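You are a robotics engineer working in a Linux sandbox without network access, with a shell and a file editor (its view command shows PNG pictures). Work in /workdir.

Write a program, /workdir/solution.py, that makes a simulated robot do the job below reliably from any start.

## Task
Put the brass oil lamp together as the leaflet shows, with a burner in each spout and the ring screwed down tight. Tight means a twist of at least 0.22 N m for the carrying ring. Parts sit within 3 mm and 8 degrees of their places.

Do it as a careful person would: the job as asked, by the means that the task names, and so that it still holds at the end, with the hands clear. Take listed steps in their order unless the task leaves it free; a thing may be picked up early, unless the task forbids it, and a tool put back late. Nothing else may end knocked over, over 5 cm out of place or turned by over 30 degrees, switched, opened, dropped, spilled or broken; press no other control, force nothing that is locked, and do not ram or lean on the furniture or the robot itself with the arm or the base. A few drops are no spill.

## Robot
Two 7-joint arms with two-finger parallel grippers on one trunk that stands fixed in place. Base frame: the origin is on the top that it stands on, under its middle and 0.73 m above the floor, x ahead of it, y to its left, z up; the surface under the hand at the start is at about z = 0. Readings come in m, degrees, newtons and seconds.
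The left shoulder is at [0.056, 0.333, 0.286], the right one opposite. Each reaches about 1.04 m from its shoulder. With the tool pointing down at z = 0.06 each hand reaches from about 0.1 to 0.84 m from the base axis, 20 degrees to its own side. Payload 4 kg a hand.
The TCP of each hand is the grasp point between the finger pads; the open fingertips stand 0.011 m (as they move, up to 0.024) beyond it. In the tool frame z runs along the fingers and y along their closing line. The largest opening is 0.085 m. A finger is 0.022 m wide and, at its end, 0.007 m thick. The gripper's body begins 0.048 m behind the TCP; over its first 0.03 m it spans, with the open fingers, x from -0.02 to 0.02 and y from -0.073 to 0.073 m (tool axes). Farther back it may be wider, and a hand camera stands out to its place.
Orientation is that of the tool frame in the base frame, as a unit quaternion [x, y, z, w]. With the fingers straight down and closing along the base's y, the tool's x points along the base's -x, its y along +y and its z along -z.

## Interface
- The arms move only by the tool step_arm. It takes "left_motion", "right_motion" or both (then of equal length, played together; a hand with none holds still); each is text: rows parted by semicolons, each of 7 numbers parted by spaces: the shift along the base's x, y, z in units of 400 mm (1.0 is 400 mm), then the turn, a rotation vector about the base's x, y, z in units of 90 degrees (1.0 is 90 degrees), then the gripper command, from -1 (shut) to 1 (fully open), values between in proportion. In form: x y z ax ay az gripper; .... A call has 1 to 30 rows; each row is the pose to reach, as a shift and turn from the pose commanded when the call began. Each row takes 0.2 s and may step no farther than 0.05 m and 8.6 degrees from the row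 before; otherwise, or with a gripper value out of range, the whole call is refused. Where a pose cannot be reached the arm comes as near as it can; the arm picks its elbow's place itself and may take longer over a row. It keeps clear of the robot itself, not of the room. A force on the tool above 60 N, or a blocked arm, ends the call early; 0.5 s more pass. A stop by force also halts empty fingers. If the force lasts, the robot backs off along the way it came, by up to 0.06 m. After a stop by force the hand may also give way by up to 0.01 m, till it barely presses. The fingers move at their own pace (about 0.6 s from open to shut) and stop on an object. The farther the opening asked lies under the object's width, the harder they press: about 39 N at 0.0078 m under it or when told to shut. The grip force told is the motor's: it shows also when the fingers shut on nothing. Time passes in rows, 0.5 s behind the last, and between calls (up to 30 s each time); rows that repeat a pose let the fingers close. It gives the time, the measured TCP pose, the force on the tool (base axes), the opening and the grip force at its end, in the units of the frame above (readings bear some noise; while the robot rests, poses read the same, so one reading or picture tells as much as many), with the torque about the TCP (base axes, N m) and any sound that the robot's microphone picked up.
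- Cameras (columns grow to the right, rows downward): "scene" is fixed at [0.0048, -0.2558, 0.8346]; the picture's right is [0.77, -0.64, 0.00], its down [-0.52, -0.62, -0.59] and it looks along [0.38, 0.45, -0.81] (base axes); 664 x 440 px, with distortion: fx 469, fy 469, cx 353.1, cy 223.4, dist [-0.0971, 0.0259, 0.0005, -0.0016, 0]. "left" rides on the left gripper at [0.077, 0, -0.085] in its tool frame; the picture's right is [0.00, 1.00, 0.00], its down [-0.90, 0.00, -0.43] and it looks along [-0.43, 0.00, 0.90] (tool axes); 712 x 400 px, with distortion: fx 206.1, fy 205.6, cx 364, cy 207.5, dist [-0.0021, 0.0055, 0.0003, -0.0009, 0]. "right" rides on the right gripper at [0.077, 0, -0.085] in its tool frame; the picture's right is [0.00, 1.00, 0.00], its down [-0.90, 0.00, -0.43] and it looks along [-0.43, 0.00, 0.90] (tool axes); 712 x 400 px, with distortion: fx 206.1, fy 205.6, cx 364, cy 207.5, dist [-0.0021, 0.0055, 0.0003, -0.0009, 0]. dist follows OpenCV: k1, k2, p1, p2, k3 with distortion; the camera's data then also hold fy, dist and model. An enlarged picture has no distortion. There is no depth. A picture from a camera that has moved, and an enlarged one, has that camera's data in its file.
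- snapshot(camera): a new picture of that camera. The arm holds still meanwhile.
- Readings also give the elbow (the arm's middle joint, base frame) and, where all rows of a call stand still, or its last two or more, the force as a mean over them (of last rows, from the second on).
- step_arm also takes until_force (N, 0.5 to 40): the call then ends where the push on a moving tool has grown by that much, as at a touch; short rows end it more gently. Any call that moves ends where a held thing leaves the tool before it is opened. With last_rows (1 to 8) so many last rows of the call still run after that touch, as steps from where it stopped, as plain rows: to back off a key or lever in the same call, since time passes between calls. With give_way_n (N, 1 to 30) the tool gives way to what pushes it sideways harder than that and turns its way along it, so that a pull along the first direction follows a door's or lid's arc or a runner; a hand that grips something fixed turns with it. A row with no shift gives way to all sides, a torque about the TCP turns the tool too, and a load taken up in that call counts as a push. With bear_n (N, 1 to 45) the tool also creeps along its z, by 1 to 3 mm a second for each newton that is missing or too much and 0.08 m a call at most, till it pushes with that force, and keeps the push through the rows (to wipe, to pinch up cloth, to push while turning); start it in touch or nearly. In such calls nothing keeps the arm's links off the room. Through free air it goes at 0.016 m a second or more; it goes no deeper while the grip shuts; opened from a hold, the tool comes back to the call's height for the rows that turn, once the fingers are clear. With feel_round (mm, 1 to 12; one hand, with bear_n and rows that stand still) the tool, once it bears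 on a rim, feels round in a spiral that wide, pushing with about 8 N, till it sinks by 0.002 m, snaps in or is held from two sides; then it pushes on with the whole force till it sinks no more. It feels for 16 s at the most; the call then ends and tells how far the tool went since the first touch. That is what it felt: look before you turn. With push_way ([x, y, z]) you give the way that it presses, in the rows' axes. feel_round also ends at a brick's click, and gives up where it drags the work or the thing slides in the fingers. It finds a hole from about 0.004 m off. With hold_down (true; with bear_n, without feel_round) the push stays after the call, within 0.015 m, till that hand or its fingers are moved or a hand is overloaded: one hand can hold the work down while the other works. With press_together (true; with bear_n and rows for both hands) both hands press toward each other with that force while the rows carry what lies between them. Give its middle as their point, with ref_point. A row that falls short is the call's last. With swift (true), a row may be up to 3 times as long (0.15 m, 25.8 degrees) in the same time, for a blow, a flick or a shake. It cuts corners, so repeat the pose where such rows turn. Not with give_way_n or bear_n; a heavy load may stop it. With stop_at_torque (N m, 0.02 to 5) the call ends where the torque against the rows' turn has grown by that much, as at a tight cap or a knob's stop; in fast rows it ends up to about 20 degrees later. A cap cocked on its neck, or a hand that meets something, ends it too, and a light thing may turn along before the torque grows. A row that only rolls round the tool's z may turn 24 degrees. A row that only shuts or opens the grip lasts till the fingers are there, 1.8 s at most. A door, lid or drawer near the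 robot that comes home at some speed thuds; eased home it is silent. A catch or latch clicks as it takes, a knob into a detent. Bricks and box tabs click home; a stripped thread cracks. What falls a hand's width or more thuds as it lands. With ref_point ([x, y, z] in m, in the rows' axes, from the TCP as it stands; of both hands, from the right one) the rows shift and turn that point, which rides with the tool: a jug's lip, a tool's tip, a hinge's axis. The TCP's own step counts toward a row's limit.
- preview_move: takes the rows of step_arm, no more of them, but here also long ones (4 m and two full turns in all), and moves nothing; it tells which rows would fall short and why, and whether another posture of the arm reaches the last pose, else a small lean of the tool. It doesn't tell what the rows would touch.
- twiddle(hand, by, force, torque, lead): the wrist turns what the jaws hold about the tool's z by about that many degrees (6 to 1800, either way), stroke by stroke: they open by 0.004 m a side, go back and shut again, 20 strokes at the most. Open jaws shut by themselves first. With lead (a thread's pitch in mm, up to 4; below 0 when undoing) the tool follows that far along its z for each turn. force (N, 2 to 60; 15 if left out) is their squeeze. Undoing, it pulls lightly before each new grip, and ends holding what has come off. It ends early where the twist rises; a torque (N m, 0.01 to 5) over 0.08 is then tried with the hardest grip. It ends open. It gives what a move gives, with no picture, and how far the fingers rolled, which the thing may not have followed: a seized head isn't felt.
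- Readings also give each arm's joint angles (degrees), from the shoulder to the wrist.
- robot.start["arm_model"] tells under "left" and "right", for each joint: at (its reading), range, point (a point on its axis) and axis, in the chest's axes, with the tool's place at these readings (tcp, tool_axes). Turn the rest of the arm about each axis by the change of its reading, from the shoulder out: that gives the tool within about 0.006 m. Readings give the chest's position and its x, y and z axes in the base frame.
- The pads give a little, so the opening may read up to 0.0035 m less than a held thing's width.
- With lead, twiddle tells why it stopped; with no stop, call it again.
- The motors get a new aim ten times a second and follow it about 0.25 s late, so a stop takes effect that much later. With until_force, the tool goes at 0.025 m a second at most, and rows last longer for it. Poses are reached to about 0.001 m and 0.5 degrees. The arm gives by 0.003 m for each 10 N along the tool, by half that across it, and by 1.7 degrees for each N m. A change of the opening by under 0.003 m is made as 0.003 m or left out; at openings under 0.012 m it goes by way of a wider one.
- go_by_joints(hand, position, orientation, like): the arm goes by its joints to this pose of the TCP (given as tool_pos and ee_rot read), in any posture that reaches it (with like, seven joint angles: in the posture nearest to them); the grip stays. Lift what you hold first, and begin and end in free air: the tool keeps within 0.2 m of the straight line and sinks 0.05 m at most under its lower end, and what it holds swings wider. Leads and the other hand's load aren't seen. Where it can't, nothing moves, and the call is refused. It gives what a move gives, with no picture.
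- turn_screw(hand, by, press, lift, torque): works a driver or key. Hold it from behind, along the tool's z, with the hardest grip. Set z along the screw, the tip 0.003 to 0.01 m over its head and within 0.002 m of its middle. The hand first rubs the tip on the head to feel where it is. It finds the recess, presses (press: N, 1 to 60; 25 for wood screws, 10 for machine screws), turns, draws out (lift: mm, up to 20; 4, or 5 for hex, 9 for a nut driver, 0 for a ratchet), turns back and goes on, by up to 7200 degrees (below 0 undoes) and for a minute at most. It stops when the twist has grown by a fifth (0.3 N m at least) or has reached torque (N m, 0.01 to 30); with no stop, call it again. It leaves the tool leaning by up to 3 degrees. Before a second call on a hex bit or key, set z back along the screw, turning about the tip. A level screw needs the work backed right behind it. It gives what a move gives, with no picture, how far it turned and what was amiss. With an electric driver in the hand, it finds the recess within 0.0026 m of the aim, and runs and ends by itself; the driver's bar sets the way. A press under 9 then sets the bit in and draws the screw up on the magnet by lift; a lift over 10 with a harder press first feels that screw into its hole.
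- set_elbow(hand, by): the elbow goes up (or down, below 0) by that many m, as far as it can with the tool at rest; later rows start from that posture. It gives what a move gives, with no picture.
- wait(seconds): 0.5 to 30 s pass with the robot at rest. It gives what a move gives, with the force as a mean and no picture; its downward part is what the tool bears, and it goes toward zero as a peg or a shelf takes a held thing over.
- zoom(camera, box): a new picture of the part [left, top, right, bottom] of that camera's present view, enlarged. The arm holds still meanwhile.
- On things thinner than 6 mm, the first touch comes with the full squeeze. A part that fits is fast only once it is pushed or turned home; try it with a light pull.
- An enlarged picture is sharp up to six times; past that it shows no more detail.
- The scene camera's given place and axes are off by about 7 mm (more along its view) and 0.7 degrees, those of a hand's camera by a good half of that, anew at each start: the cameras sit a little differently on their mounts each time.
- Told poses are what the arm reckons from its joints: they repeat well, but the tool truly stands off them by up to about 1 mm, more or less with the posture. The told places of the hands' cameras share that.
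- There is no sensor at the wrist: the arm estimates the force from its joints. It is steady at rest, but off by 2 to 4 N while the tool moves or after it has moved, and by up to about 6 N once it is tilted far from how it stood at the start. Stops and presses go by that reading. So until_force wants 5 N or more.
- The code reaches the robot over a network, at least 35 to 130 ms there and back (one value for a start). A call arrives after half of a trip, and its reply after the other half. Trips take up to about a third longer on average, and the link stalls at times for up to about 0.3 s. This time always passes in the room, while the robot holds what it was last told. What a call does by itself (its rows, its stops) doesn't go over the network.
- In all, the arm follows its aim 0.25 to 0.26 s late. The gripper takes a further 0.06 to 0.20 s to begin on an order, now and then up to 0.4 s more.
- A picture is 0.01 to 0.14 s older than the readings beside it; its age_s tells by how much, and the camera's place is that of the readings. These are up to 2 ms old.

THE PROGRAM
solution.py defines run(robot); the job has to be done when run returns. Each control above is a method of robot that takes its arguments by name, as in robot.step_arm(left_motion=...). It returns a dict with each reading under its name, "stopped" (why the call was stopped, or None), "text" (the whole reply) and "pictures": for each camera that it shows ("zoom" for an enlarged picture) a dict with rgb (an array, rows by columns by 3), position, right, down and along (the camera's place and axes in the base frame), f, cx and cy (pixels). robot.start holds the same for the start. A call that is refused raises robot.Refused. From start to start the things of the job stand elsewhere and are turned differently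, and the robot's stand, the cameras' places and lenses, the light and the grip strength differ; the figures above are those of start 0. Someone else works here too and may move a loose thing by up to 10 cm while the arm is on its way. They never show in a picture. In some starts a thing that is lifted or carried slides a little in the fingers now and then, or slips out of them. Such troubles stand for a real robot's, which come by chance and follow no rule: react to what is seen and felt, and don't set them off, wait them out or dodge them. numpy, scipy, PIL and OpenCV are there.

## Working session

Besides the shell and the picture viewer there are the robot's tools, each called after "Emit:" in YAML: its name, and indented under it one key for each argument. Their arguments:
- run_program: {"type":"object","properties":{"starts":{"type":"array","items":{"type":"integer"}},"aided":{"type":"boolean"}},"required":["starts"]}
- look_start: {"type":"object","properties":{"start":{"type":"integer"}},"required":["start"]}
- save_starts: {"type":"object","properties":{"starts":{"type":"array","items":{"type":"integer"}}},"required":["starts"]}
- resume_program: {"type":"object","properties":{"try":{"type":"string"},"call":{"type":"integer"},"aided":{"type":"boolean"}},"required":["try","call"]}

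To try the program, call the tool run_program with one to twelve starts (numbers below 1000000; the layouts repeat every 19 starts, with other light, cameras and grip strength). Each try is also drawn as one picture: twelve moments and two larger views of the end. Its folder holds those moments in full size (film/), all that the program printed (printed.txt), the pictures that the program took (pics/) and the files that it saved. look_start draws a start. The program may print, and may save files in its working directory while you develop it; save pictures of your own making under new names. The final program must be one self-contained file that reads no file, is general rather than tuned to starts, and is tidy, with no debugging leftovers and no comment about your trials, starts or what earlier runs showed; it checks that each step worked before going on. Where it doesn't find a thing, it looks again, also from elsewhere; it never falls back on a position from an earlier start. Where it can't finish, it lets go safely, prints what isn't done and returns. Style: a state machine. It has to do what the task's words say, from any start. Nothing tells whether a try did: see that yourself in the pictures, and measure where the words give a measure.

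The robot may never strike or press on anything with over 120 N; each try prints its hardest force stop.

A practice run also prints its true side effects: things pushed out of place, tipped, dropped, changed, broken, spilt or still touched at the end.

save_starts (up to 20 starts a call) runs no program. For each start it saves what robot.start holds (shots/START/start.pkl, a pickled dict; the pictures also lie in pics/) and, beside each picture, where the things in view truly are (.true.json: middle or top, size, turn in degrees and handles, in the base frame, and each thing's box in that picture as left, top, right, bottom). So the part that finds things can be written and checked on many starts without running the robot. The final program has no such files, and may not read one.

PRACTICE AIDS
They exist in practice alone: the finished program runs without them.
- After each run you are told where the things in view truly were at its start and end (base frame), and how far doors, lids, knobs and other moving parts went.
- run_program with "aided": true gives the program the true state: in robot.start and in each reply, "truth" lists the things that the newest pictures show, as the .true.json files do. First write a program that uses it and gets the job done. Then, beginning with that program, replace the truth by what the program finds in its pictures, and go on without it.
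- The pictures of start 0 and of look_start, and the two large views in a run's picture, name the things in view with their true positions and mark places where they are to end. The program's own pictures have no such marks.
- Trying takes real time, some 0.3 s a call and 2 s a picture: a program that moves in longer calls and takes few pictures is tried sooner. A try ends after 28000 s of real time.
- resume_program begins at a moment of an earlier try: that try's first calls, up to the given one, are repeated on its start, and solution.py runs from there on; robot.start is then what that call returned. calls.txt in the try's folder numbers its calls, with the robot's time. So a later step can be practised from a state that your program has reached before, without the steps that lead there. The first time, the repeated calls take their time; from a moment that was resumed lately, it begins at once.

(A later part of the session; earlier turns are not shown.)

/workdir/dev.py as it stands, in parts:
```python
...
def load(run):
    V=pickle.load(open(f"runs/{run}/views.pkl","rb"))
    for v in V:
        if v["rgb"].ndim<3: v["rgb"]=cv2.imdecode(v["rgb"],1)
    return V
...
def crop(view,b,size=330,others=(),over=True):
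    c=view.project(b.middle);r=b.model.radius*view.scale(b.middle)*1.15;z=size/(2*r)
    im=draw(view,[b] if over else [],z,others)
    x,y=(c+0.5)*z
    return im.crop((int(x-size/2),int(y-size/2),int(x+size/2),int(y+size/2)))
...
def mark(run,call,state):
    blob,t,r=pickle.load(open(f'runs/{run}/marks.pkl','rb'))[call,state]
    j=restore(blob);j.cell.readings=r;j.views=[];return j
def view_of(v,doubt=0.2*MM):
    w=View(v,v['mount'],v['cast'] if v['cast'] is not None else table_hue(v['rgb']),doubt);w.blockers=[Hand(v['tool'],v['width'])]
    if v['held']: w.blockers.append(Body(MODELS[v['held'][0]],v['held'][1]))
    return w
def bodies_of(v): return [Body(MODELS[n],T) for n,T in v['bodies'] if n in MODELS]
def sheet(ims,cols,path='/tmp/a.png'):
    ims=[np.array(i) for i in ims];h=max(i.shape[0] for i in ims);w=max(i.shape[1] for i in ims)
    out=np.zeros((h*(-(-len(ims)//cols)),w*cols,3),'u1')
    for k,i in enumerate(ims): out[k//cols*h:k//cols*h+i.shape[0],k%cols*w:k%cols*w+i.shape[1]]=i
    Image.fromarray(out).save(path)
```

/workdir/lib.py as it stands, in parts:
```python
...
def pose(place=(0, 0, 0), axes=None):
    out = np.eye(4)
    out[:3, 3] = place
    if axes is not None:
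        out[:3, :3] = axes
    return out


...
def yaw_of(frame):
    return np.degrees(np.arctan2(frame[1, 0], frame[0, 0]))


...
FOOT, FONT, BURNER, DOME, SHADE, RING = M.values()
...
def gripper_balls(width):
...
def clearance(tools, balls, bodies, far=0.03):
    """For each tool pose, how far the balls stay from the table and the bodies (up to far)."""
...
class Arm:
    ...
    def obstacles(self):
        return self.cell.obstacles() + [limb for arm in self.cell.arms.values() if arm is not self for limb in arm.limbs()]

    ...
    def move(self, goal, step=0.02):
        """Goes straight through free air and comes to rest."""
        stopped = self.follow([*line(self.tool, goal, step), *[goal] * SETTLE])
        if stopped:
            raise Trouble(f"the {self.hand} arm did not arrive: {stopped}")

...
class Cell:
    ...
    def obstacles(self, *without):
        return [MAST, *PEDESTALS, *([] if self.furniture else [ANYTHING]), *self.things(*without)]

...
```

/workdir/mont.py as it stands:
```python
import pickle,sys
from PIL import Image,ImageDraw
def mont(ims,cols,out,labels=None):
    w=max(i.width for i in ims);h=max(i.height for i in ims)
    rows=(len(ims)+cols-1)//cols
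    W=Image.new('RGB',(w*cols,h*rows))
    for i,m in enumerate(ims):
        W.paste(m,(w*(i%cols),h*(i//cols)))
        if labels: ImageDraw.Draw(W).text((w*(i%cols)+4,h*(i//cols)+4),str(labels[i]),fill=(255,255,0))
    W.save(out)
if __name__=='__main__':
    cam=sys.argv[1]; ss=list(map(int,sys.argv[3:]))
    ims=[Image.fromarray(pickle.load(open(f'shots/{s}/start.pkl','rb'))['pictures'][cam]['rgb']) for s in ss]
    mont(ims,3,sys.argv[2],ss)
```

View /tmp/a.png

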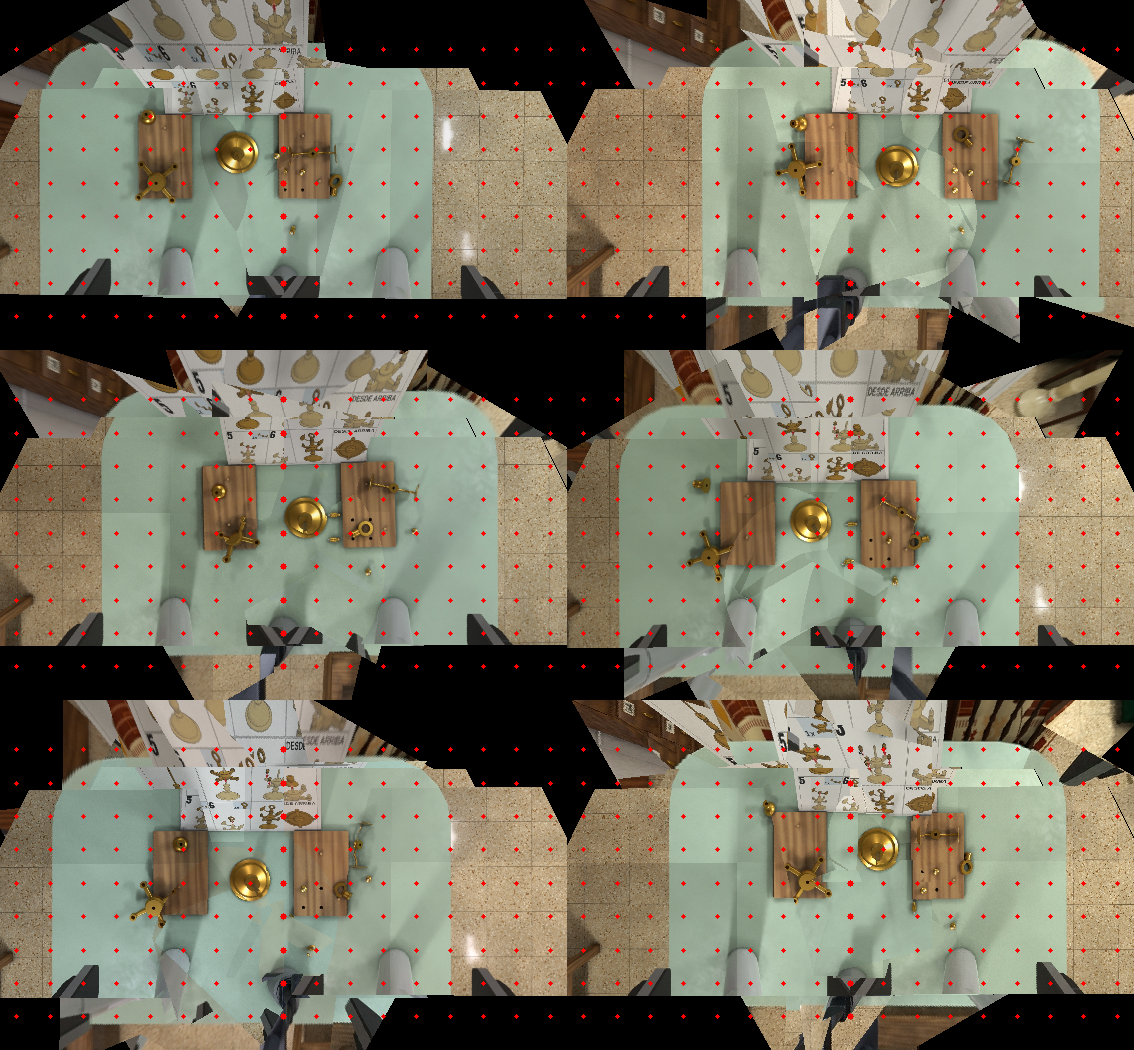

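```bash
cd /workdir; f() { sed 's/np.float64//g; s/  */ /g' | cut -c1-170; }; sed -n '415,445p' runs/038_start23/log.txt | grep -v -E "on lamp|travel (left|right)" | f; sed -n '415,419p;463,466p' runs/038_start22/calls.txt | cut -c1-400; for s in 19 20 23; do echo "--- $s"; grep -B7 -A1 TROUBLE runs/038_start$s/log.txt | grep -v -E "on lamp|travel (left|right)" | head -32 | f; done
```

```text
 922.0 978 514 refit foot 0.93 0.93 [ 0.39 -0.31 0.36] 0.1 deg
 922.0 978 514 lamp [ 0.39 -0.31 0.36] 0.0 deg
 922.0 981 514 == CHOOSE
 935.5 992 522 inspect ring [(0.96)] [ 285.56 -177.64 23.87] 96.5
 935.5 992 522 == PLAN
 935.5 993 522 grip ring 44 cost 59.7 right gap [-1.25 6. ] [ 54. 1. 1. 4. 188. 102.] cover 0.40
 935.5 994 522 grip ring 44 cost 61.7 right gap [-1.67 6. ] [-59. 1. 1. 0. 49. 92.] cover 0.40
 935.5 995 522 grip ring 44 cost 61.0 right gap [-1.4 6. ] [ 56. 1. 1. 4. 132. 238.] cover 0.41
 935.5 996 522 grip ring 44 cost 61.6 right gap [-1.64 6. ] [ 53. 0. 2. -8. 159. 97.] cover 0.43
 935.5 997 522 grip ring 19 cost 15.8 right gap [1.04 1.12] [ 63. 0. 2. -1. 143. 127.] cover 0.46
 935.5 998 522 grip ring 19 cost 15.2 right gap [1.22 1.04] [-65. 1. 2. -1. 43. 285.] cover 0.48
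 935.5 999 522 grip ring 19 cost 14.8 right gap [1.08 1.22] [-66. 1. 2. -1. 335. 249.] cover 0.51
 935.5 1000 522 grip ring 19 cost 15.5 right gap [1.04 1.1 ] [ 63. 0. 2. -1. 142. 52.] cover 0.47
 935.5 1001 522 grip ring 44 cost 36.8 right gap [4.56 2.35] [ -33. 0. 3. 8. 348. -104.] cover 0.62
 935.5 1001 522 grip ring 44 cost 36.8 right gap [4.56 2.4 ] [-33. 0. 3. 8. 321. 257.] cover 0.62
 935.5 1002 522 grip ring 44 cost 36.8 right gap [4.56 2.09] [ 33. 1. 3. 8. 157. 256.] cover 0.65
 935.5 1002 522 grip ring 44 cost 36.8 right gap [4.55 2.46] [ 32. 1. 3. 8. 230. 250.] cover 0.61
 935.5 1003 522 grip ring 19 cost 85.9 right gap [-0.78 4.23] [ 32. 1. 3. 6. 149. 305.] cover 0.42
415 826.6 s zoom
416 828.3 s step_arm
417 830.1 s step_arm
418 832.7 s step_arm
419 836.3 s step_arm
463 902.4 s zoom
464 904.0 s step_arm
465 905.6 s step_arm
466 908.2 s step_arm
--- 19
 331.8 375 178 at grip [ 0.3 -0.79 0.54] mm [ 0.35 -0.07 0.38] deg [-0.3 0. 0.6]
 333.0 376 179 shut 0.0155 33.9 [ 0.3 -0.3 2.4] [-0.02 -0.88 -0.46] mm [ 0.43 -0.15 0.38] deg
 335.4 380 181 in hand burner 0.87 [0.09 0.05 0.04] mm [-0.02 -0.14 0. ] deg 0.0155
 335.4 380 181 == AIM
 335.4 380 181 seat cost 0.3 [363.65 198.27 123.23]
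 350.6 399 190 lost font 0.44565217391304346
 350.6 399 190 TROUBLE the font is not where it was
 350.6 399 190 == RECOVER
--
 858.1 996 485 refit ring 0.98 0.71 [-0.03 -0. -0.06] 0.2 deg
 861.9 998 487 at grip [-0.45 0.22 0.36] mm [-0.15 0.13 0.26] deg [ 1.3 -1. 1.6]
 863.3 1000 488 shut 0.008 33.9 [ 0.7 -0.5 1.5] [-0.31 0.17 0.16] mm [-0.15 0.13 -0.21] deg
 865.7 1005 490 in hand ring 0.63 [-0.09 0.47 23.26] mm [-0.13 0.21 0.32] deg 0.008
 865.7 1005 490 == AIM
 865.7 1005 490 seat cost 2.5 [395.67 139.3 209.35]
 874.7 1016 492 stopped: stopped in row 1 (right hand): the held thing left the tool; the commanded pose is now the measured one [396.17 138.75 367.45] [ 2.7 -2.1 1.3] 0.
 874.7 1016 492 TROUBLE a part slipped out of the right hand
 874.7 1016 492 == RECOVER
--- 20
 731.7 793 395 == PICK
 738.2 798 398 refit ring 0.94 0.92 [ 0.07 -0.9 0.33] 0.1 deg
 740.2 799 400 refit ring 0.96 0.92 [ 0.01 -0.09 -0.1 ] 0.0 deg
 743.6 801 402 at grip [-0.3 0.13 -0.05] mm [-0.14 -0.26 -0.21] deg [ 1.1 -1.7 1.5]
 745.0 803 403 shut 0.0076 31.3 [ 0.4 -2.4 0.9] [-0.42 0.06 0.25] mm [-0.42 0.13 -0.21] deg
 747.2 805 404 stopped: stopped in row 9 (right hand): the held thing left the tool; the commanded pose is now the measured one [ 359.75 -540.58 94.12] [1.2 0.5 1.7] 0.0
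 747.2 805 404 TROUBLE a part slipped out of the right hand
 747.2 805 404 == RECOVER
--- 23
 180.4 221 93 == CHOOSE
 191.8 231 98 inspect burner [(0.31), (0.43)] [ 420.19 -227.01 18.55] 118.0
 197.1 240 100 inspect burner [(0.33), (0.36)] [ 416.55 -224.67 20.62] 122.3
 197.1 240 100 TROUBLE the burner is not where it was
 197.1 240 100 == RECOVER
--
 495.7 545 272 refit burner 0.81 0.83 [ 0.01 -0.02 0.06] 1.3 deg
 499.3 547 274 at grip [ 0.16 -0.08 -0.22] mm [-0.21 -0.13 -0.11] deg [-0.8 1.6 1.5]
 500.5 548 275 shut 0.0156 39.8 [-0.9 1.7 1.5] [ 0.2 0.01 -0.33] mm [-0.21 -0.13 -0.11] deg
 503.0 552 277 in hand burner 0.83 [-0.07 -0.4 0.06] mm [ 0.05 0.13 -0.01] deg 0.0156
 503.0 552 277 == AIM
 503.0 552 277 seat cost 0.8 [245.19 101.54 124.76]
 505.1 554 278 stopped: stopped in row 4 (right hand): the held thing left the tool; the commanded pose is now the measured one [108.78 -70.6 145.78] [-0.7 0.7 2.2] 0.0
 505.1 554 278 TROUBLE a part slipped out of the right hand
 505.1 554 278 == RECOVER
--
 574.9 623 327 refit burner 0.86 0.89 [ 0.06 -0.06 -0.11] 3.5 deg
 578.4 626 329 at grip [0.71 0.07 0.24] mm [-0.1 0.17 -0.01] deg [-1. -0.2 0.8]
 579.8 627 330 shut 0.0156 39.6 [1.4 0.3 1.9] [ 0.74 -0.23 0.11] mm [ 0.11 -0.08 -0.2 ] deg
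 582.3 630 332 in hand burner 0.87 [-0.47 -0.06 -0.24] mm [0. 0.15 0.02] deg 0.0156
 582.3 630 332 == AIM
 582.3 631 332 seat cost 3.3 [245.06 101.51 124.3 ]
 584.3 633 333 stopped: stopped in row 6 (left hand): the held thing left the tool; the commanded pose is now the measured one [ 103.41 -111.8 188.97] [ 2.2 -0.6 -0.4] 0.
 584.3 633 333 TROUBLE a part slipped out of the left hand
 584.3 633 333 == RECOVER
--
 968.6 1033 534 seat cost 41.1 [ 380. -540. 0.]
 968.6 1033 534 seat cost 41.2 [ 380. -540. 0.]
 968.6 1033 534 seat cost 41.2 [ 380. -540. 0.]
 968.6 1033 534 == SET_DOWN
 968.6 1033 534 seat cost 0.3 [ 388.21 -300. 10.88]
 980.2 1047 538 stopped: touch [ 405.28 -286.1 31.48] [-0.5 1.7 1.6] 0.0208
```

```bash
cd /workdir; cat src/m4_arms.py
```

```text
# ---------------------------------------------------------------- the robot's reach and shape

UPPER_ARM, FOREARM, WRIST = 0.4208, 0.3143, 0.3095
SHOULDERS = {"left": np.array([0.06, 0.333, 0.286]), "right": np.array([0.06, -0.333, 0.286])}
JOINT_SIGNS = {"left": np.array([-1, 1, 1, 1, 1, 1, 1]), "right": np.array([1, 1, -1, 1, -1, 1, -1])}
JOINT_LIMITS = np.array([175, 126, 175, 145, 175, 117, 175])
SWIVELS = np.arange(-50, 51, 10) + 0.01
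FLANGE = np.diag([-1.0, -1.0, 1.0])
LENS = pose((0.077, 0, -0.085), [[0, -0.9018, -0.4321], [1, 0, 0], [0, -0.4321, 0.9018]])
PICTURE_SIZE, PICTURE_CENTRE, PICTURE_FOCUS = np.array([712, 400]), np.array([364, 207]), 206
WIDEST = 0.085
HIGH = 0.42
SETTLE = 3
LONG_STEP, CARRY_STEP, ROW_TURN = 0.047, 0.028, 8.2
FELL_SHORT = "out of reach"


class Trouble(Exception):
    """A step did not work out; the job has to look again and try anew."""


class NoRoute(Trouble):
    """There is no free way to a pose."""


class Dropped(Trouble):
    """The hand has lost what it held."""


def pointing(heading, lean=0.0, roll=0.0):
    """Tool that points down, leaning towards the heading; with no roll its camera trails behind."""
    return turn("z", heading) @ turn("y", 180 - lean) @ turn("z", roll)


def linkage(hand, joints):
    """For each row of joint angles: the tool's pose, the joints' places, and how the tool moves with each joint."""
    angles = (np.radians(joints) * JOINT_SIGNS[hand]).T[..., None]
    x, y, z = np.broadcast_to(np.eye(3)[:, None], (3, len(joints), 3))
    place, hinges, places = np.broadcast_to(SHOULDERS[hand], x.shape), [], []
    for k, (cos, sin) in enumerate(zip(np.cos(angles), np.sin(angles))):
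        hinges.append((y if k % 2 else z) * JOINT_SIGNS[hand][k])
        places.append(place)
        if k % 2:
            z, x = cos * z + sin * x, cos * x - sin * z
            place = place + (UPPER_ARM, FOREARM, WRIST)[k // 2] * z
        else:
            x, y = cos * x + sin * y, cos * y - sin * x
    tools, hinges, places = np.tile(np.eye(4), (len(joints), 1, 1)), np.stack(hinges, 1), np.stack(places, 1)
    tools[:, :3] = np.stack([-x, -y, z, place], -1)
    return tools, places, np.concatenate([np.cross(hinges, place[:, None] - places), hinges], -1)


def track(hand, joints, paths):
    """Joint angles along each path, which the arm follows by the least motion of its joints; nan where it falls short."""
    joints, trail = np.broadcast_to(joints, (len(paths), 7)), []
    for aims in np.swapaxes(paths, 0, 1):
        for _ in range(2):
            tools, _, slopes = linkage(hand, joints)
            miss = np.c_[(aims - tools)[:, :3, 3], np.cross(tools[:, :3, :3], aims[:, :3, :3], axis=1).sum(2) / 2]
            step = slopes @ np.linalg.solve(np.swapaxes(slopes, 1, 2) @ slopes + 1e-4 * np.eye(6), miss[..., None])
            joints = np.clip(joints + np.degrees(step[..., 0]), -JOINT_LIMITS, JOINT_LIMITS)
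        trail.append(np.where(np.abs(miss).max(1, keepdims=True) < 0.02, joints, np.nan))
    return np.stack(trail, 1)


def spare_travel(joints):
    return np.minimum((JOINT_LIMITS - np.abs(joints)).min(-1), joints[..., 3] - 12)


def awkwardness(joints):
    """Cost of a posture: the elbow off to one side, the shoulder twisted, a joint near its end, the wrist straight."""
    aside, spare = np.sin(np.radians(joints[..., 1:3])).prod(-1), spare_travel(joints)
    strain = ((aside / 0.55) ** 2 + 3 * ramp(np.abs(joints[..., [0, 2]]).max(-1), 75, 150)
              + 4 * ramp(spare, 25, 5) ** 2 + ramp(np.abs(joints[..., 5]), 25, 0))
    return np.where(spare > 4, strain, np.inf)


def ball_joint(axes, flip):
    return (np.arctan2(axes[..., 1, 2] * flip, axes[..., 0, 2] * flip), np.arccos(np.clip(axes[..., 2, 2], -1, 1)) * flip,
            np.arctan2(axes[..., 2, 1] * flip, -axes[..., 2, 0] * flip))


def postures(hand, tools):
    """Joint angles for each tool pose, over elbow swivels and both wrist flips, and how awkward each is."""
    span = (tools[:, :3, 3] - WRIST * tools[:, :3, 2] - SHOULDERS[hand])[:, None]
    length = np.linalg.norm(span, axis=-1, keepdims=True)
    way = span / length
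    raised = unit(UP - way[..., 2:] * way)
    ahead = np.clip((UPPER_ARM ** 2 - FOREARM ** 2 + length ** 2) / (2 * length), 0, UPPER_ARM - 1e-6)
    swivel = np.radians(SWIVELS)[:, None]
    elbow = ahead * way + np.sqrt(UPPER_ARM ** 2 - ahead ** 2) * (np.cos(swivel) * raised + np.sin(swivel) * np.cross(way, raised))
    hinge = unit(np.cross(elbow, span))
    upper, lower = (np.stack([np.cross(hinge, z), hinge, z], -1) for z in (unit(elbow), unit(span - elbow)))
    shoulder = ball_joint(upper, np.where(upper[..., 2, 0] <= 0, 1, -1))
    bend = np.arccos(np.clip((upper[..., 2] * lower[..., 2]).sum(-1), -1, 1))
    wrist = np.swapaxes(lower, -1, -2) @ tools[:, None, :3, :3] @ FLANGE
    joints = np.concatenate([np.stack([*shoulder, bend, *ball_joint(wrist, flip)], -1) for flip in (1, -1)], 1)
    joints = np.degrees(joints) * JOINT_SIGNS[hand]
    return joints, awkwardness(joints) + np.tile(SWIVELS / 100, 2) ** 2


def strain_along(hand, tools):
    """Awkwardness of holding one kind of posture through the poses along the last axis of tools."""
    joints, strain = postures(hand, tools.reshape(-1, 4, 4))
    joints, strain = joints.reshape(*tools.shape[:-2], -1, 7), strain.reshape(*tools.shape[:-2], -1)
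    wraps = (np.abs(np.diff(joints[..., 4:], axis=-3)) > 120).any(-1).any(-2)
    return np.where(wraps, np.inf, strain.max(-2))


def filled(x, y, z, radius):
    """Balls (middle and radius) that fill a box."""
    lines = [np.linspace(low + radius, high - radius, int(np.ceil((high - low) / radius / 1.8 - 0.12)))
             if high - low > 2 * radius else [(low + high) / 2] for low, high in (x, y, z)]
    return np.stack(np.meshgrid(*lines, radius), -1).reshape(-1, 4)


def strung(start, end, half, radius):
    """Balls that fill a link of the gripper between two points (y, z), half wide along x."""
    count = int(np.linalg.norm(np.subtract(end, start)) / radius / 1.2) + 2
    return np.concatenate([filled((-half, half), (y, y), (z, z), radius) for y, z in np.linspace(start, end, count)])


def fingertip(width):
    """How far the fingers reach beyond the TCP at this opening."""
    return np.sqrt(0.057 ** 2 - (width / 2 - 0.0052) ** 2) - 0.0321


@cache
def gripper_balls(width):
    half, tip = width / 2 / MM, fingertip(width) / MM
    pivot, knuckle = np.array([half + 8, tip - 44]), np.array([57 + half / 8, -64 - half * 0.56])
    finger = np.concatenate([
        filled((-11, 11), (half, half + 6.5), (tip - 37, tip), 3.25),
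        [(x, half + y, tip - 1, 1) for x in (-10, -5, 0, 5, 10) for y in (1, 5.5)],
        filled((-11, 11), (half + 6.5, half + 13.5), (tip - 39, tip - 7), 3.5),
        strung((13, -76), pivot, 20, 7), strung(pivot, pivot + (17, -5), 14, 7), strung(pivot + (17, -5), knuckle, 14, 8)])
    body = [filled((-20, 20), (-24, 24), (-80, -48), 8), filled((-30, 30), (-50, 50), (-104, -74), 13),
            filled((-56, -30), (-17, 17), (-122, -82), 12), filled((68, 98), (-15, 15), (-116, -84), 12),
            filled((30, 80), (-13, 13), (-134, -102), 13), filled((25, 80), (-47, 47), (-180, -136), 17),
            filled((0, 0), (0, 0), (-200, -80), 41), filled((0, 0), (0, 0), (-365, -130), 52)]
    return np.concatenate([finger, finger * (1, -1, 1, 1), *body]) * MM


def balls_of(body):
    """The body's surface as balls of no size, in the frame that its pose is given in."""
    return np.insert(carry(body.pose, body.model.sparse), 3, 0, axis=1)


def clearance(tools, balls, bodies, far=0.03):
    """For each tool pose, how far the balls stay from the table and the bodies (up to far)."""
    points = balls[:, :3] @ np.swapaxes(tools[:, :3, :3], 1, 2) + tools[:, None, :3, 3]
    radii = np.broadcast_to(balls[:, 3], points.shape[:2])
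    gaps = np.minimum(points[..., 2] - radii, far)
    box = np.array([points.min((0, 1)), points.max((0, 1))]) + np.array([[-1], [1]]) * (far + balls[:, 3].max())
    for body in bodies:
        if np.linalg.norm(body.middle - body.middle.clip(*box)) > body.model.radius:
            continue
        near = np.nonzero(np.square(points - body.middle).sum(-1) < np.square(body.model.radius + far + radii))
        if len(near[0]):
            gaps[near] = np.minimum(gaps[near], body.distance(points[near]) - radii[near])
    return gaps.min(1)


def between(start, goal, count):
    """So many poses on the straight way to the goal, without the start."""
    shares = np.linspace(0, 1, count + 1)[1:, None]
    whole = Rotation.from_matrix(goal[:3, :3] @ start[:3, :3].T).as_rotvec()
    tools = np.tile(start, (count, 1, 1))
    tools[:, :3, :3] = Rotation.from_rotvec(shares * whole).as_matrix() @ start[:3, :3]
    tools[:, :3, 3] += shares * (goal - start)[:3, 3]
    return tools


def line(start, goal, step):
    """The same, at most a step or a row's turn apart."""
    length, angle = apart(start, goal)
    return between(start, goal, int(max(length / step, angle / ROW_TURN)) + 1)


def through(corners, stretch, spacing):
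    """The stretches (line or between) from each corner to the next."""
    return np.concatenate([stretch(a, b, spacing) for a, b in zip(corners, corners[1:])])


def paced(tools, step):
    """Picks from closely spaced poses as few as the limits for one row allow."""
    rows, last = [], tools[0]
    for before, tool in zip(tools, tools[1:]):
        length, angle = apart(last, tool)
        if length > step or angle > ROW_TURN:
            rows.append(before)
            last = before
    return rows + [tools[-1]]


def righted(tool, level):
    """The pose raised to that level, leaning less and less."""
    upright = Rotation.from_matrix(least_turn(tool[:3, 2], -UP)).as_rotvec()
    return np.array([pose((*tool[:2, 3], level), Rotation.from_rotvec(share * upright).as_matrix() @ tool[:3, :3])
                     for share in np.linspace(0, 1, 5)])


def lifted(hand, tool, level):
    """The pose raised to that level; it leans less where the arm would strain otherwise."""
    tools = righted(tool, level)
    strain = strain_along(hand, np.stack(np.broadcast_arrays(tools, tool), 1)).min(1)
    return tools[np.argmin(np.minimum(strain, 30) + np.arange(5) / 2)]


def crossings(hand, first, last, count=100):
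    """Ways between two poses, straight or bowed outwards: rolling either way round, or as the wrist's joints turn."""
    leans = [Rotation.from_matrix(least_turn(-UP, end[:3, 2])) for end in (first, last)]
    yaws = [yaw_of(lean.inv().as_matrix() @ end[:3, :3]) for lean, end in zip(leans, (first, last))]
    leaning, roll = np.linspace(leans[0].as_rotvec(), leans[1].as_rotvec(), count), (yaws[1] - yaws[0]) % 360
    midway = np.sin(np.linspace(0, np.pi, count))[:, None]
    turnings = [Rotation.from_rotvec(leaning * (1 - droop * midway)).as_matrix()
                @ (turns("z", yaws[0] + np.linspace(0, by, count)) @ pointing(180))[:, :3, :3]
                for by in (roll, roll - 360) for droop in (0, 0.8)]
    leaving, arriving = postures(hand, np.array([first, last]))[0][:, len(SWIVELS) // 2::len(SWIVELS)]
    turnings += [linkage(hand, np.linspace(a, b, count))[0][:, :3, :3] for a in leaving for b in arriving]
    ways = np.tile(np.eye(4), (2, len(turnings), count, 1, 1))
    ways[..., :3, :3], ways[..., :3, 3] = turnings, np.linspace(first[:3, 3], last[:3, 3], count)
    ways[1, ..., :3, 3] += midway * (0.1, 0, 0)
    return ways.reshape(-1, count, 4, 4)


@dataclass
class Route:
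    """Rows up and across, rows down to the goal, and how awkward the arm's posture is from there on."""
    across: list
    down: list
    strain: float


class Router:
    """Plans one arm's way, with what it holds, past everything that is known."""

    def __init__(self, arm):
        self.hand, self.joints, self.start = arm.hand, arm.reading("joint angles"), arm.tool
        self.balls, self.bodies, self.things = arm.balls(), arm.obstacles(), arm.cell.things()
        self.shunned = arm.cell.round_the_lamp()
        self.step = CARRY_STEP if arm.held else LONG_STEP

    def least_gap(self, end):
        return clearance(end[None], self.balls, self.bodies, 6 * MM)[0] - 1.5 * MM

    def is_free(self, corners):
        """Whether the way through the corners comes no nearer to anything than it begins."""
        return clearance(through(corners, line, 8 * MM), self.balls, self.bodies).min() > self.least_gap(corners[0])

    def way_up(self, end):
        """The nearest pose at, behind or beside the end from which the way up is free; None if there is none."""
        ways = [-end[:3, 2], *turns("z", range(0, 360, 45))[:, :3, 0]]
        vias = [end] + [shifted(end, way * length) for length in (0.02, 0.045, 0.08) for way in ways]
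        return next((via for via in vias if self.is_free([end, via, pose((*via[:2, 3], max(via[2, 3], HIGH)), via[:3, :3])])), None)

    def judge(self, joints, paths, working):
        """For each path: the joints' travel, the strain on the way and over its last poses, and the joint angles."""
        trails = track(self.hand, joints, paths)
        steps = np.abs(np.diff(trails, axis=1)).max(2)
        risks = 6 * ramp(steps.max(1), 10, 30) + 9 * ramp(spare_travel(trails[:, 20:]).min(1), 10, 0)
        strains = np.where(np.isnan(risks), np.inf, risks + awkwardness(trails[:, -working:]).max(1))
        return np.nansum(steps, axis=1) / 150, strains, trails

    def keeps_clear(self, across, trail, least):
        """Whether the tool on its way across, and the forearm all the way, keep their distance."""
        away = np.linalg.norm(across[:, None, :3, 3] - across[[0, -1], :3, 3], axis=2).min(1)
        joints = linkage(self.hand, trail[20::4])[1]
        forearm = np.insert(np.linspace(joints[:, 3], joints[:, 5], 7).reshape(-1, 3), 3, 0.05, axis=1)
        return (clearance(np.eye(4)[None], forearm, self.things)[0] > 0
                and (clearance(across, self.balls, self.bodies) > np.minimum(least + 0.3 * away, 0.025)).all()
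                and clearance(across, self.balls, self.shunned).min() > -0.01)

    def by_rows(self, goal, via, onward):
        """The best route that comes down to the goal by way of via, as low as is safe; None if there is none."""
        out = self.way_up(self.start)
        shut_in, out = out is None, self.start if out is None else out
        lowest = max(out[2, 3], via[2, 3])
        legs = [([self.start] * 3, [goal] * 3)] + [
            ([self.start, out, lifted(self.hand, out, level)], [lifted(self.hand, via, level), via, goal])
            for level in np.arange(lowest, max(lowest, HIGH) + 0.03, 0.04)]
        options = [(up, across, down) for up, down in legs
                   if clearance(np.array([up[-1], down[0]]), self.balls, self.shunned).min() > 0
                   for across in crossings(self.hand, up[-1], down[0])]
        if not options:
            return None
        work = through([goal, goal, *onward], between, 4)
        paths = np.array([np.concatenate([through(up, between, 10), across, through(down, between, 10), work])
< truncated lines 291-294 >
...elf.least_gap(self.start), self.least_gap(goal))
        for k in np.argsort(costs)[:np.isfinite(costs).sum()]:
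            up, across, down = options[k]
            if self.keeps_clear(across[::3], trails[k], least) and (shut_in or self.is_free(up)) and self.is_free(down[::-1]):
                self.expected = trails[k, -len(work)]
                rows = paced(np.concatenate([up[1:2], line(up[1], up[2], 8 * MM), across]), self.step)
                aside = [] if up[1] is self.start else [*line(self.start, out, 0.02), out]
                return Route(aside + rows, self.descent(*down), strains[k])
        return None

    def ascent(self, level):
        """Rows up to that level: round whatever hangs over the hand, and turning or drawing in where the arm has to."""
        via = self.way_up(self.start)
        via = self.start if via is None else via
        inward = unit((SHOULDERS[self.hand] + (0.33, 0, 0) - via[:3, 3]) * (1, 1, 0))
        tops = [pose(top[:3, 3] + inward * drawn) @ turn("z", yaw) @ pose(axes=top[:3, :3])
                for top in righted(via, level)[::2] for yaw in (0, -45, 45, -90, 90) for drawn in (0, 0.08, 0.16)]
        legs = [[self.start, via, shifted(via, UP * share * (level - via[2, 3])), top] for share in (0.01, 0.5) for top in tops]
        efforts, strains, _ = self.judge(self.joints, np.array([through(leg, between, 12) for leg in legs]), 1)
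        costs = 3 * efforts + np.minimum(strains, 1000)
        leg = next((legs[k] for k in np.argsort(costs) if self.is_free(legs[k][1:])), legs[0])
        return [*line(self.start, via, 0.02), *paced([via, *through(leg[1:], line, 8 * MM)], self.step)]

    def descent(self, top, via, goal):
        rows = list(line(top, via, min(self.step, 0.04))) if top[2, 3] > via[2, 3] + 5 * MM else []
        return rows if via is goal else [*rows, via, *line(via, goal, 0.02)]

    def from_above(self, goal, via, onward):
        """A pose high above the goal, the posture there that leads down best, and the strain that this leads to."""
        top, work = lifted(self.hand, via, max(via[2, 3], HIGH)), through([goal, goal, *onward], between, 4)
        (joints,), (strains,) = postures(self.hand, top[None])
        path = np.concatenate([through([top, via, goal], between, 20), work])
        efforts, ends, _ = self.judge(joints, np.broadcast_to(path, (len(joints), *path.shape)), len(work))
        costs = efforts + ends + 0.3 * strains + np.abs(joints - self.joints).max(1) / 300
        return top, joints[costs.argmin()], ends[costs.argmin()]


class Hand:
    """The gripper and what it holds, as they block the view of the hand's own camera."""

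    def __init__(self, tool, width):
        balls = gripper_balls(width)
        balls = balls[balls[:, 2] > -0.07]
        self.middles, self.radii = carry(tool, balls[:, :3]), balls[:, 3] + 1.3 * MM

    def hides(self, points, eye):
        sight, middles = points - eye, self.middles - eye
        length = np.linalg.norm(sight, axis=1, keepdims=True)
        along = sight / length @ middles.T
        return ((np.square(middles).sum(1) - along ** 2 < self.radii ** 2) & (along < length + self.radii)).any(1)


class Arm:
    """One arm with its gripper and camera."""

    def __init__(self, cell, hand):
        self.cell, self.hand = cell, hand
        self.side = 1 if hand == "left" else -1
        self.opening = WIDEST
        self.held, self.held_width = None, 0.0
        self.mount, self.cast, self.calibrated = np.eye(4), None, False
        self.bias = np.zeros(3)
        self.setbacks = []

    def reading(self, name):
        return np.array(self.cell.readings[f"{self.hand}_{name}"])

    @property
    def tool(self):
        return pose(self.reading("tool_pos") + self.bias, Rotation.from_quat(self.reading("ee_rot")).as_matrix())

    @property
    def width(self):
        return float(self.reading("width"))

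    @property
    def load(self):
        """The held part where it is now."""
        return Body(self.held.model, self.tool @ self.held.pose)

    def balls(self):
        own = gripper_balls(self.width)
        return own if self.held is None else np.concatenate([own, balls_of(self.held)])

    def limbs(self):
        tool = self.tool
        joints = [SHOULDERS[self.hand], self.reading("elbow"), carry(tool, -WRIST * UP), tool[:3, 3]]
        return [Body(LIMB, pose(a, least_turn(UP, b - a))) for a, b in zip(joints, joints[1:])]

    def obstacles(self):
        return self.cell.obstacles() + [limb for arm in self.cell.arms.values() if arm is not self for limb in arm.limbs()]

    def reluctance(self, tools):
        """Cost of working at these poses: with the idle arm, far across the table, or where it went wrong before."""
        places = tools[..., :3, 3]
        span = np.linalg.norm((places - SHOULDERS[self.hand])[..., :2], axis=-1)
        costs = 0.75 * (self is not self.cell.active) + 8 * ramp(-self.side * places[..., 1], 0.1, 0.35) + 20 * ramp(span, 0.58, 0.68)
        for tool in self.setbacks:
            alike = (tools * tool)[..., :3, :3].sum((-1, -2))
            costs = costs + 6 * ramp(alike, 1.5, 2.7) * ramp(np.linalg.norm(places - tool[:3, 3], axis=-1), 0.06, 0.03)
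        return costs

    def follow(self, tools, **guards):
        """Plays the poses as rows; tells why they ended early, if they did."""
        grip, tools = 2 * self.opening / WIDEST - 1, through([self.tool, *tools], line, LONG_STEP + MM)
        for first in range(0, len(tools), 30):
            start, part = self.tool, tools[first:first + 30]
            rows = [[*(tool - start)[:3, 3] / 0.4,
                     *Rotation.from_matrix(tool[:3, :3] @ start[:3, :3].T).as_rotvec(degrees=True) / 90, grip]
                    for tool in part]
            text = "; ".join(" ".join(f"{value:.5f}" for value in row) for row in rows)
            stopped = self.cell.call("step_arm", **{f"{self.hand}_motion": text}, **guards)["stopped"]
            if stopped: log("   stopped:", "touch" if "as much as was asked" in stopped else stopped, self.tool[:3, 3] * 1e3, self.reading("contact_force"), self.width)
            if self.held is not None and ("left the tool" in (stopped or "") or self.width < 0.5 * self.held_width - 2 * MM):
                self.held = None
                raise Dropped(f"a part slipped out of the {self.hand} hand")
            length, angle = apart(self.tool, part[-1])
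            if stopped or angle > 3 or (length > 4 * MM and "bear_n" not in guards):
                return stopped or FELL_SHORT
        return None

    def slide(self, goal, step=0.02, **guards):
        return self.follow(line(self.tool, goal, step), **guards)

    def move(self, goal, step=0.02):
        """Goes straight through free air and comes to rest."""
        stopped = self.follow([*line(self.tool, goal, step), *[goal] * SETTLE])
        if stopped:
            raise Trouble(f"the {self.hand} arm did not arrive: {stopped}")

    def home_in(self, goal):
        """Like move, and again while that leaves it off to one side."""
        for _ in range(3):
            self.move(goal, 0.01)
            if np.linalg.norm((self.tool - goal)[:2, 3]) < 0.3 * MM:
                break

    def nudge(self, shift, spin):
        """Shifts the commanded pose, and turns it about the vertical through the held part."""
        axis = pose(self.load.pose[:3, 3])
        self.follow(between(self.tool, shifted(axis @ turn("z", spin) @ inverse(axis) @ self.tool, shift), 2))

    def back_out(self, distance):
        start = self.tool
        self.follow([start @ pose((0, 0, -distance * share)) for share in (0.05, 0.13, 0.27, 0.47, 0.7, 0.9, 1, 1, 1, 1)])

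    @property
    def wrist(self):
        """The last joint's angle about the tool's z."""
        return self.reading("joint angles")[6] * JOINT_SIGNS[self.hand][6]

    def set_opening(self, opening):
        self.opening = float(np.clip(opening, 0, WIDEST))
        self.follow([self.tool] * 2)

    def rise(self, level=HIGH):
        if self.tool[2, 3] < level - 0.01:
            self.follow(Router(self).ascent(level))

    def jump(self, goal, like):
        """Goes by the joints, high above everything, into the given posture."""
        self.rise()
        log("  jump", self.hand, self.reading("joint angles"), like)
        if self.tool[2, 3] > HIGH - 0.05:
            with logged(self.cell.robot.Refused):
                self.cell.call("go_by_joints", hand=self.hand, position=goal[:3, 3].tolist(), like=like.tolist(),
                               orientation=Rotation.from_matrix(goal[:3, :3]).as_quat().tolist())

    def route_to(self, goal, onward, afresh):
        """Plans the way.  Where rows alone lead to a bad posture, or with afresh, the arm takes a better one first."""
        router = Router(self)
        via = router.way_up(goal)
        if via is None:
            raise NoRoute(f"no free way down for the {self.hand} arm")
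        route = None if afresh else router.by_rows(goal, via, onward)
        excess = (route.strain if route else np.inf) - (5 if self.held else 0.8 if len(onward) else 2)
        if excess > 0:
            top, like, strain = router.from_above(goal, via, onward)
            if strain < excess and router.is_free([goal, via, top]):
                self.jump(top, like)
                router = Router(self)
                route = router.by_rows(goal, via, onward)
        if route is None:
            raise NoRoute(f"no free route for the {self.hand} arm")
        self.expected = router.expected
        return route

    def travel(self, goal, onward=()):
        """Goes to the goal, in a posture that suits the poses that come after it, and looks before it goes down."""
        for afresh in (False, True):
            route = self.route_to(goal, onward, afresh)
            stopped = self.follow(route.across + ([] if route.down else [goal] * SETTLE))
            if route.down and not stopped:
                self.cell.check_surroundings(self, goal)
                stopped = self.follow(route.down + [goal] * SETTLE)
            log("  travel", self.hand, len(route.across), len(route.down), "%.1f" % route.strain, self.reading("joint angles").round(), "miss %.0f" % np.abs(self.expected - self.reading("joint angles")).max(), stopped)
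            if stopped != FELL_SHORT:
                break
        if stopped:
            raise Trouble(f"the {self.hand} arm did not arrive: {stopped}")

    def travel_to_any(self, goals, costs):
        """Goes to the cheapest and easiest of these poses that is free."""
        joints, strain = postures(self.hand, goals)
        costs = costs + (strain + np.abs(joints - self.reading("joint angles"))[..., 3:].sum(-1) / 80).min(1)
        balls, obstacles = self.balls(), self.obstacles()
        for k in np.argsort(costs)[:np.isfinite(costs).sum()]:
            if clearance(goals[k][None], balls, obstacles)[0] > 0.02:
                with suppress(NoRoute):
                    return self.travel(goals[k])
        raise NoRoute(f"no free pose for the {self.hand} arm")

    def _zoom(self, box):
        return self.cell.call("zoom", camera=self.hand, box=[int(side) for side in box])["pictures"]["zoom"]

    def _view(self, picture, doubt):
        record(self, picture)
        self.cast = self.cast or table_hue(picture["rgb"])
        view = View(picture, self.mount, self.cast, doubt)
        view.tool, view.blockers = self.tool, [Hand(self.tool, self.width)] + ([self.load] if self.held else [])
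        return view

    def learn_bias(self, views):
        """Finds the constant by which the tool's readings differ from where its camera says it is."""
        slopes = np.concatenate([np.c_[np.eye(3), view.tool[:3, :3]] for view in views])
        misses = np.concatenate([(view.told - view.tool @ LENS)[:3, 3] for view in views])
        self.bias = self.bias + np.linalg.lstsq(slopes, misses, rcond=0.05)[0][:3]

    def share_seen(self, tool, points):
        """How many of the points the camera would see with the tool at that pose."""
        camera = tool @ LENS
        local = carry(inverse(camera), points)
        seen = (np.abs(local[:, :2]) * PICTURE_FOCUS < local[:, 2:] * 0.4 * PICTURE_SIZE).all(1)
        for blocker in (Hand(tool, self.width), Body(self.held.model, tool @ self.held.pose), *self.cell.lamp()):
            if seen.any():
                seen[seen] = ~blocker.hides(points[seen], camera[:3, 3])
        return seen.mean()

    def look(self, point, radius, doubt=0.2 * MM):
        """Enlarged picture of what lies within the radius of the point."""
        local = carry(inverse(self.tool @ LENS @ self.mount), point)
        depth = max(local[2], 0.02)
        half = np.clip(PICTURE_FOCUS * radius * np.linalg.norm(local) / depth ** 2, 30, 198) * np.array([1.78, 1])
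        middle = np.clip(PICTURE_CENTRE + PICTURE_FOCUS * local[:2] / depth, half, PICTURE_SIZE - half)
        return self._view(self._zoom([*middle - half, *middle + half]), doubt)

    def glance(self):
        """The camera's whole picture."""
        return self._view(self._zoom([0, 0, *PICTURE_SIZE]), 2 * MM)

    def panorama(self):
        """What the camera sees ahead of the fingers, enlarged nearly three times."""
        tiles = [self._zoom((left, top, left + 242, top + 136)) for left in (125, 361) for top in (0, 130)]
        whole = dict(tiles[0], rgb=np.zeros((776, 1400, 3), np.uint8))
        for tile in tiles:
            ratio = whole["f"] / tile["f"]
            warp = np.array([[ratio, 0, whole["cx"] - ratio * tile["cx"]], [0, ratio, whole["cy"] - ratio * tile["cy"]]])
            cv2.warpAffine(tile["rgb"], warp, (1400, 776), whole["rgb"], cv2.INTER_LINEAR, cv2.BORDER_TRANSPARENT)
        return self._view(whole, 1.2 * MM)

    def look_anew(self, body, earlier=()):
        """Close view of the body, from another direction than the earlier views."""
        distance = 0.16 + 1.3 * body.model.radius
        sights = unit(np.array([(side, -0.3, 1) for side in (-0.42, 0, 0.42)]))
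        goals = np.array([pose(body.middle) @ pointing(heading, lean, roll) @ pose(-carry(LENS, sight * distance))
                          for heading in range(0, 360, 30) for lean, roll in ((0, 0), (25, 0), (25, 180), (45, 0))
                          for sight in sights])
        eyes, points = (goals @ LENS)[:, :3, 3], carry(body.pose, body.model.sparse)
        hidden = [np.any([other.hides(eyes, point) for other in self.cell.obstacles(body)], axis=0)
                  for point in points[::1 + len(points) // 12]]
        alike = sum(ramp(unit(eyes - body.middle) @ unit(view.eye - body.middle), 0.75, 0.99) for view in earlier)
        costs = 2 * ramp(-goals[:, 2, 2], 0.9, 0.7) + 7 * alike + 15 * np.mean(hidden, axis=0)
        self.travel_to_any(goals, costs + self.cell.rng.random(len(goals)))
        return self.look(body.middle, body.model.radius + 0.012, 0.4 * MM)
```

```bash
cd /workdir; export PYTHONPATH=$PYTHONPATH:/workdir; cat > /tmp/r22.py <<'E'
from dev import *
run='038_start22'
V=load(run); ims=[]
for v in V:
    if 812<v['time']<830 or 898<v['time']<905:
        w=view_of(v); B=bodies_of(v); r=[b for b in B if b.model is RING][0]
        t=[t for t in v['truth'] if 'ring' in t['name']]
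        print(v['time'],v['name'],r.middle*1e3,t and (t[0]['centre'],t[0]['tilt'],t[0]['yaw']))
        ims.append(crop(w,r,420,[b for b in B if b is not r]))
sheet(ims,3)
for call in (410,456,408):
    try: j=mark(run,call,'PICK')
    except KeyError: continue
    g=j.part.pose@j.move.grip; print(call,g[:3,3]*1e3,g[:3,:3])
    for b in j.cell.obstacles():
        for back in (0,0.003,0.006,0.012):
            c=clearance((g@pose((0,0,-back)))[None],gripper_balls(0.058),[b],0.02)[0]
            if c<0.008: print('  ',b.model.name,back,round(c*1e3,1),b.pose[:3,3]*1e3,yaw_of(b.pose))
E
python /tmp/r22.py; sed -n 1,3p runs/038_start22/calls.txt
```

```text
813.7 CHOOSE [ 283.83 -202.95   16.51] ([0.283, -0.204, 0.017], 77, -168.0)
816.9 CHOOSE [ 283.83 -202.95   16.51] ([0.283, -0.204, 0.017], 77, -168.0)
821.9 PICK [ 284.22 -203.58   18.46] ([0.283, -0.204, 0.017], 77, -168.0)
824.3 PICK [ 284.22 -203.58   18.46] ([0.283, -0.204, 0.017], 77, -168.0)
826.5 PICK [ 284.62 -203.35   18.21] ([0.283, -0.204, 0.017], 77, -168.0)
900.1 PICK [ 284.09 -204.11   17.61] ([0.284, -0.205, 0.017], 78, -168.0)
902.3 PICK [ 284.34 -204.04   17.84] ([0.284, -0.205, 0.017], 78, -168.0)
456 [ 281.25 -194.66   33.2 ] [[-0.11  0.98  0.19]
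 [ 0.68  0.21 -0.71]
 [-0.73  0.05 -0.68]]
   burner board 0 1.6 [ 335.23 -109.76   -0.64] -0.010389892548682942
   burner board 0.003 1.2 [ 335.23 -109.76   -0.64] -0.010389892548682942
   burner board 0.006 2.1 [ 335.23 -109.76   -0.64] -0.010389892548682942
   burner board 0.012 6.1 [ 335.23 -109.76   -0.64] -0.010389892548682942
   ring 0 6.8 [ 291.12 -234.57   10.75] -167.62710415675528
   ring 0.003 6.7 [ 291.12 -234.57   10.75] -167.62710415675528
   ring 0.006 6.7 [ 291.12 -234.57   10.75] -167.62710415675528
   ring 0.012 6.8 [ 291.12 -234.57   10.75] -167.62710415675528
408 [ 280.94 -191.72   32.73] [[ 0.07 -0.98  0.2 ]
 [-0.53 -0.21 -0.82]
 [ 0.85 -0.05 -0.53]]
   burner board 0 2.5 [ 335.23 -109.76   -0.64] -0.010389892548682942
   burner board 0.003 2.1 [ 335.23 -109.76   -0.64] -0.010389892548682942
   burner board 0.006 2.5 [ 335.23 -109.76   -0.64] -0.010389892548682942
   burner board 0.012 5.5 [ 335.23 -109.76   -0.64] -0.010389892548682942
   ring 0 6.7 [ 291.13 -234.03   11.45] -167.87406299887678
   ring 0.003 6.7 [ 291.13 -234.03   11.45] -167.87406299887678
   ring 0.006 6.7 [ 291.13 -234.03   11.45] -167.87406299887678
   ring 0.012 6.7 [ 291.13 -234.03   11.45] -167.87406299887678
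1 2.2 s step_arm
2 3.8 s step_arm
3 10.2 s step_arm
```

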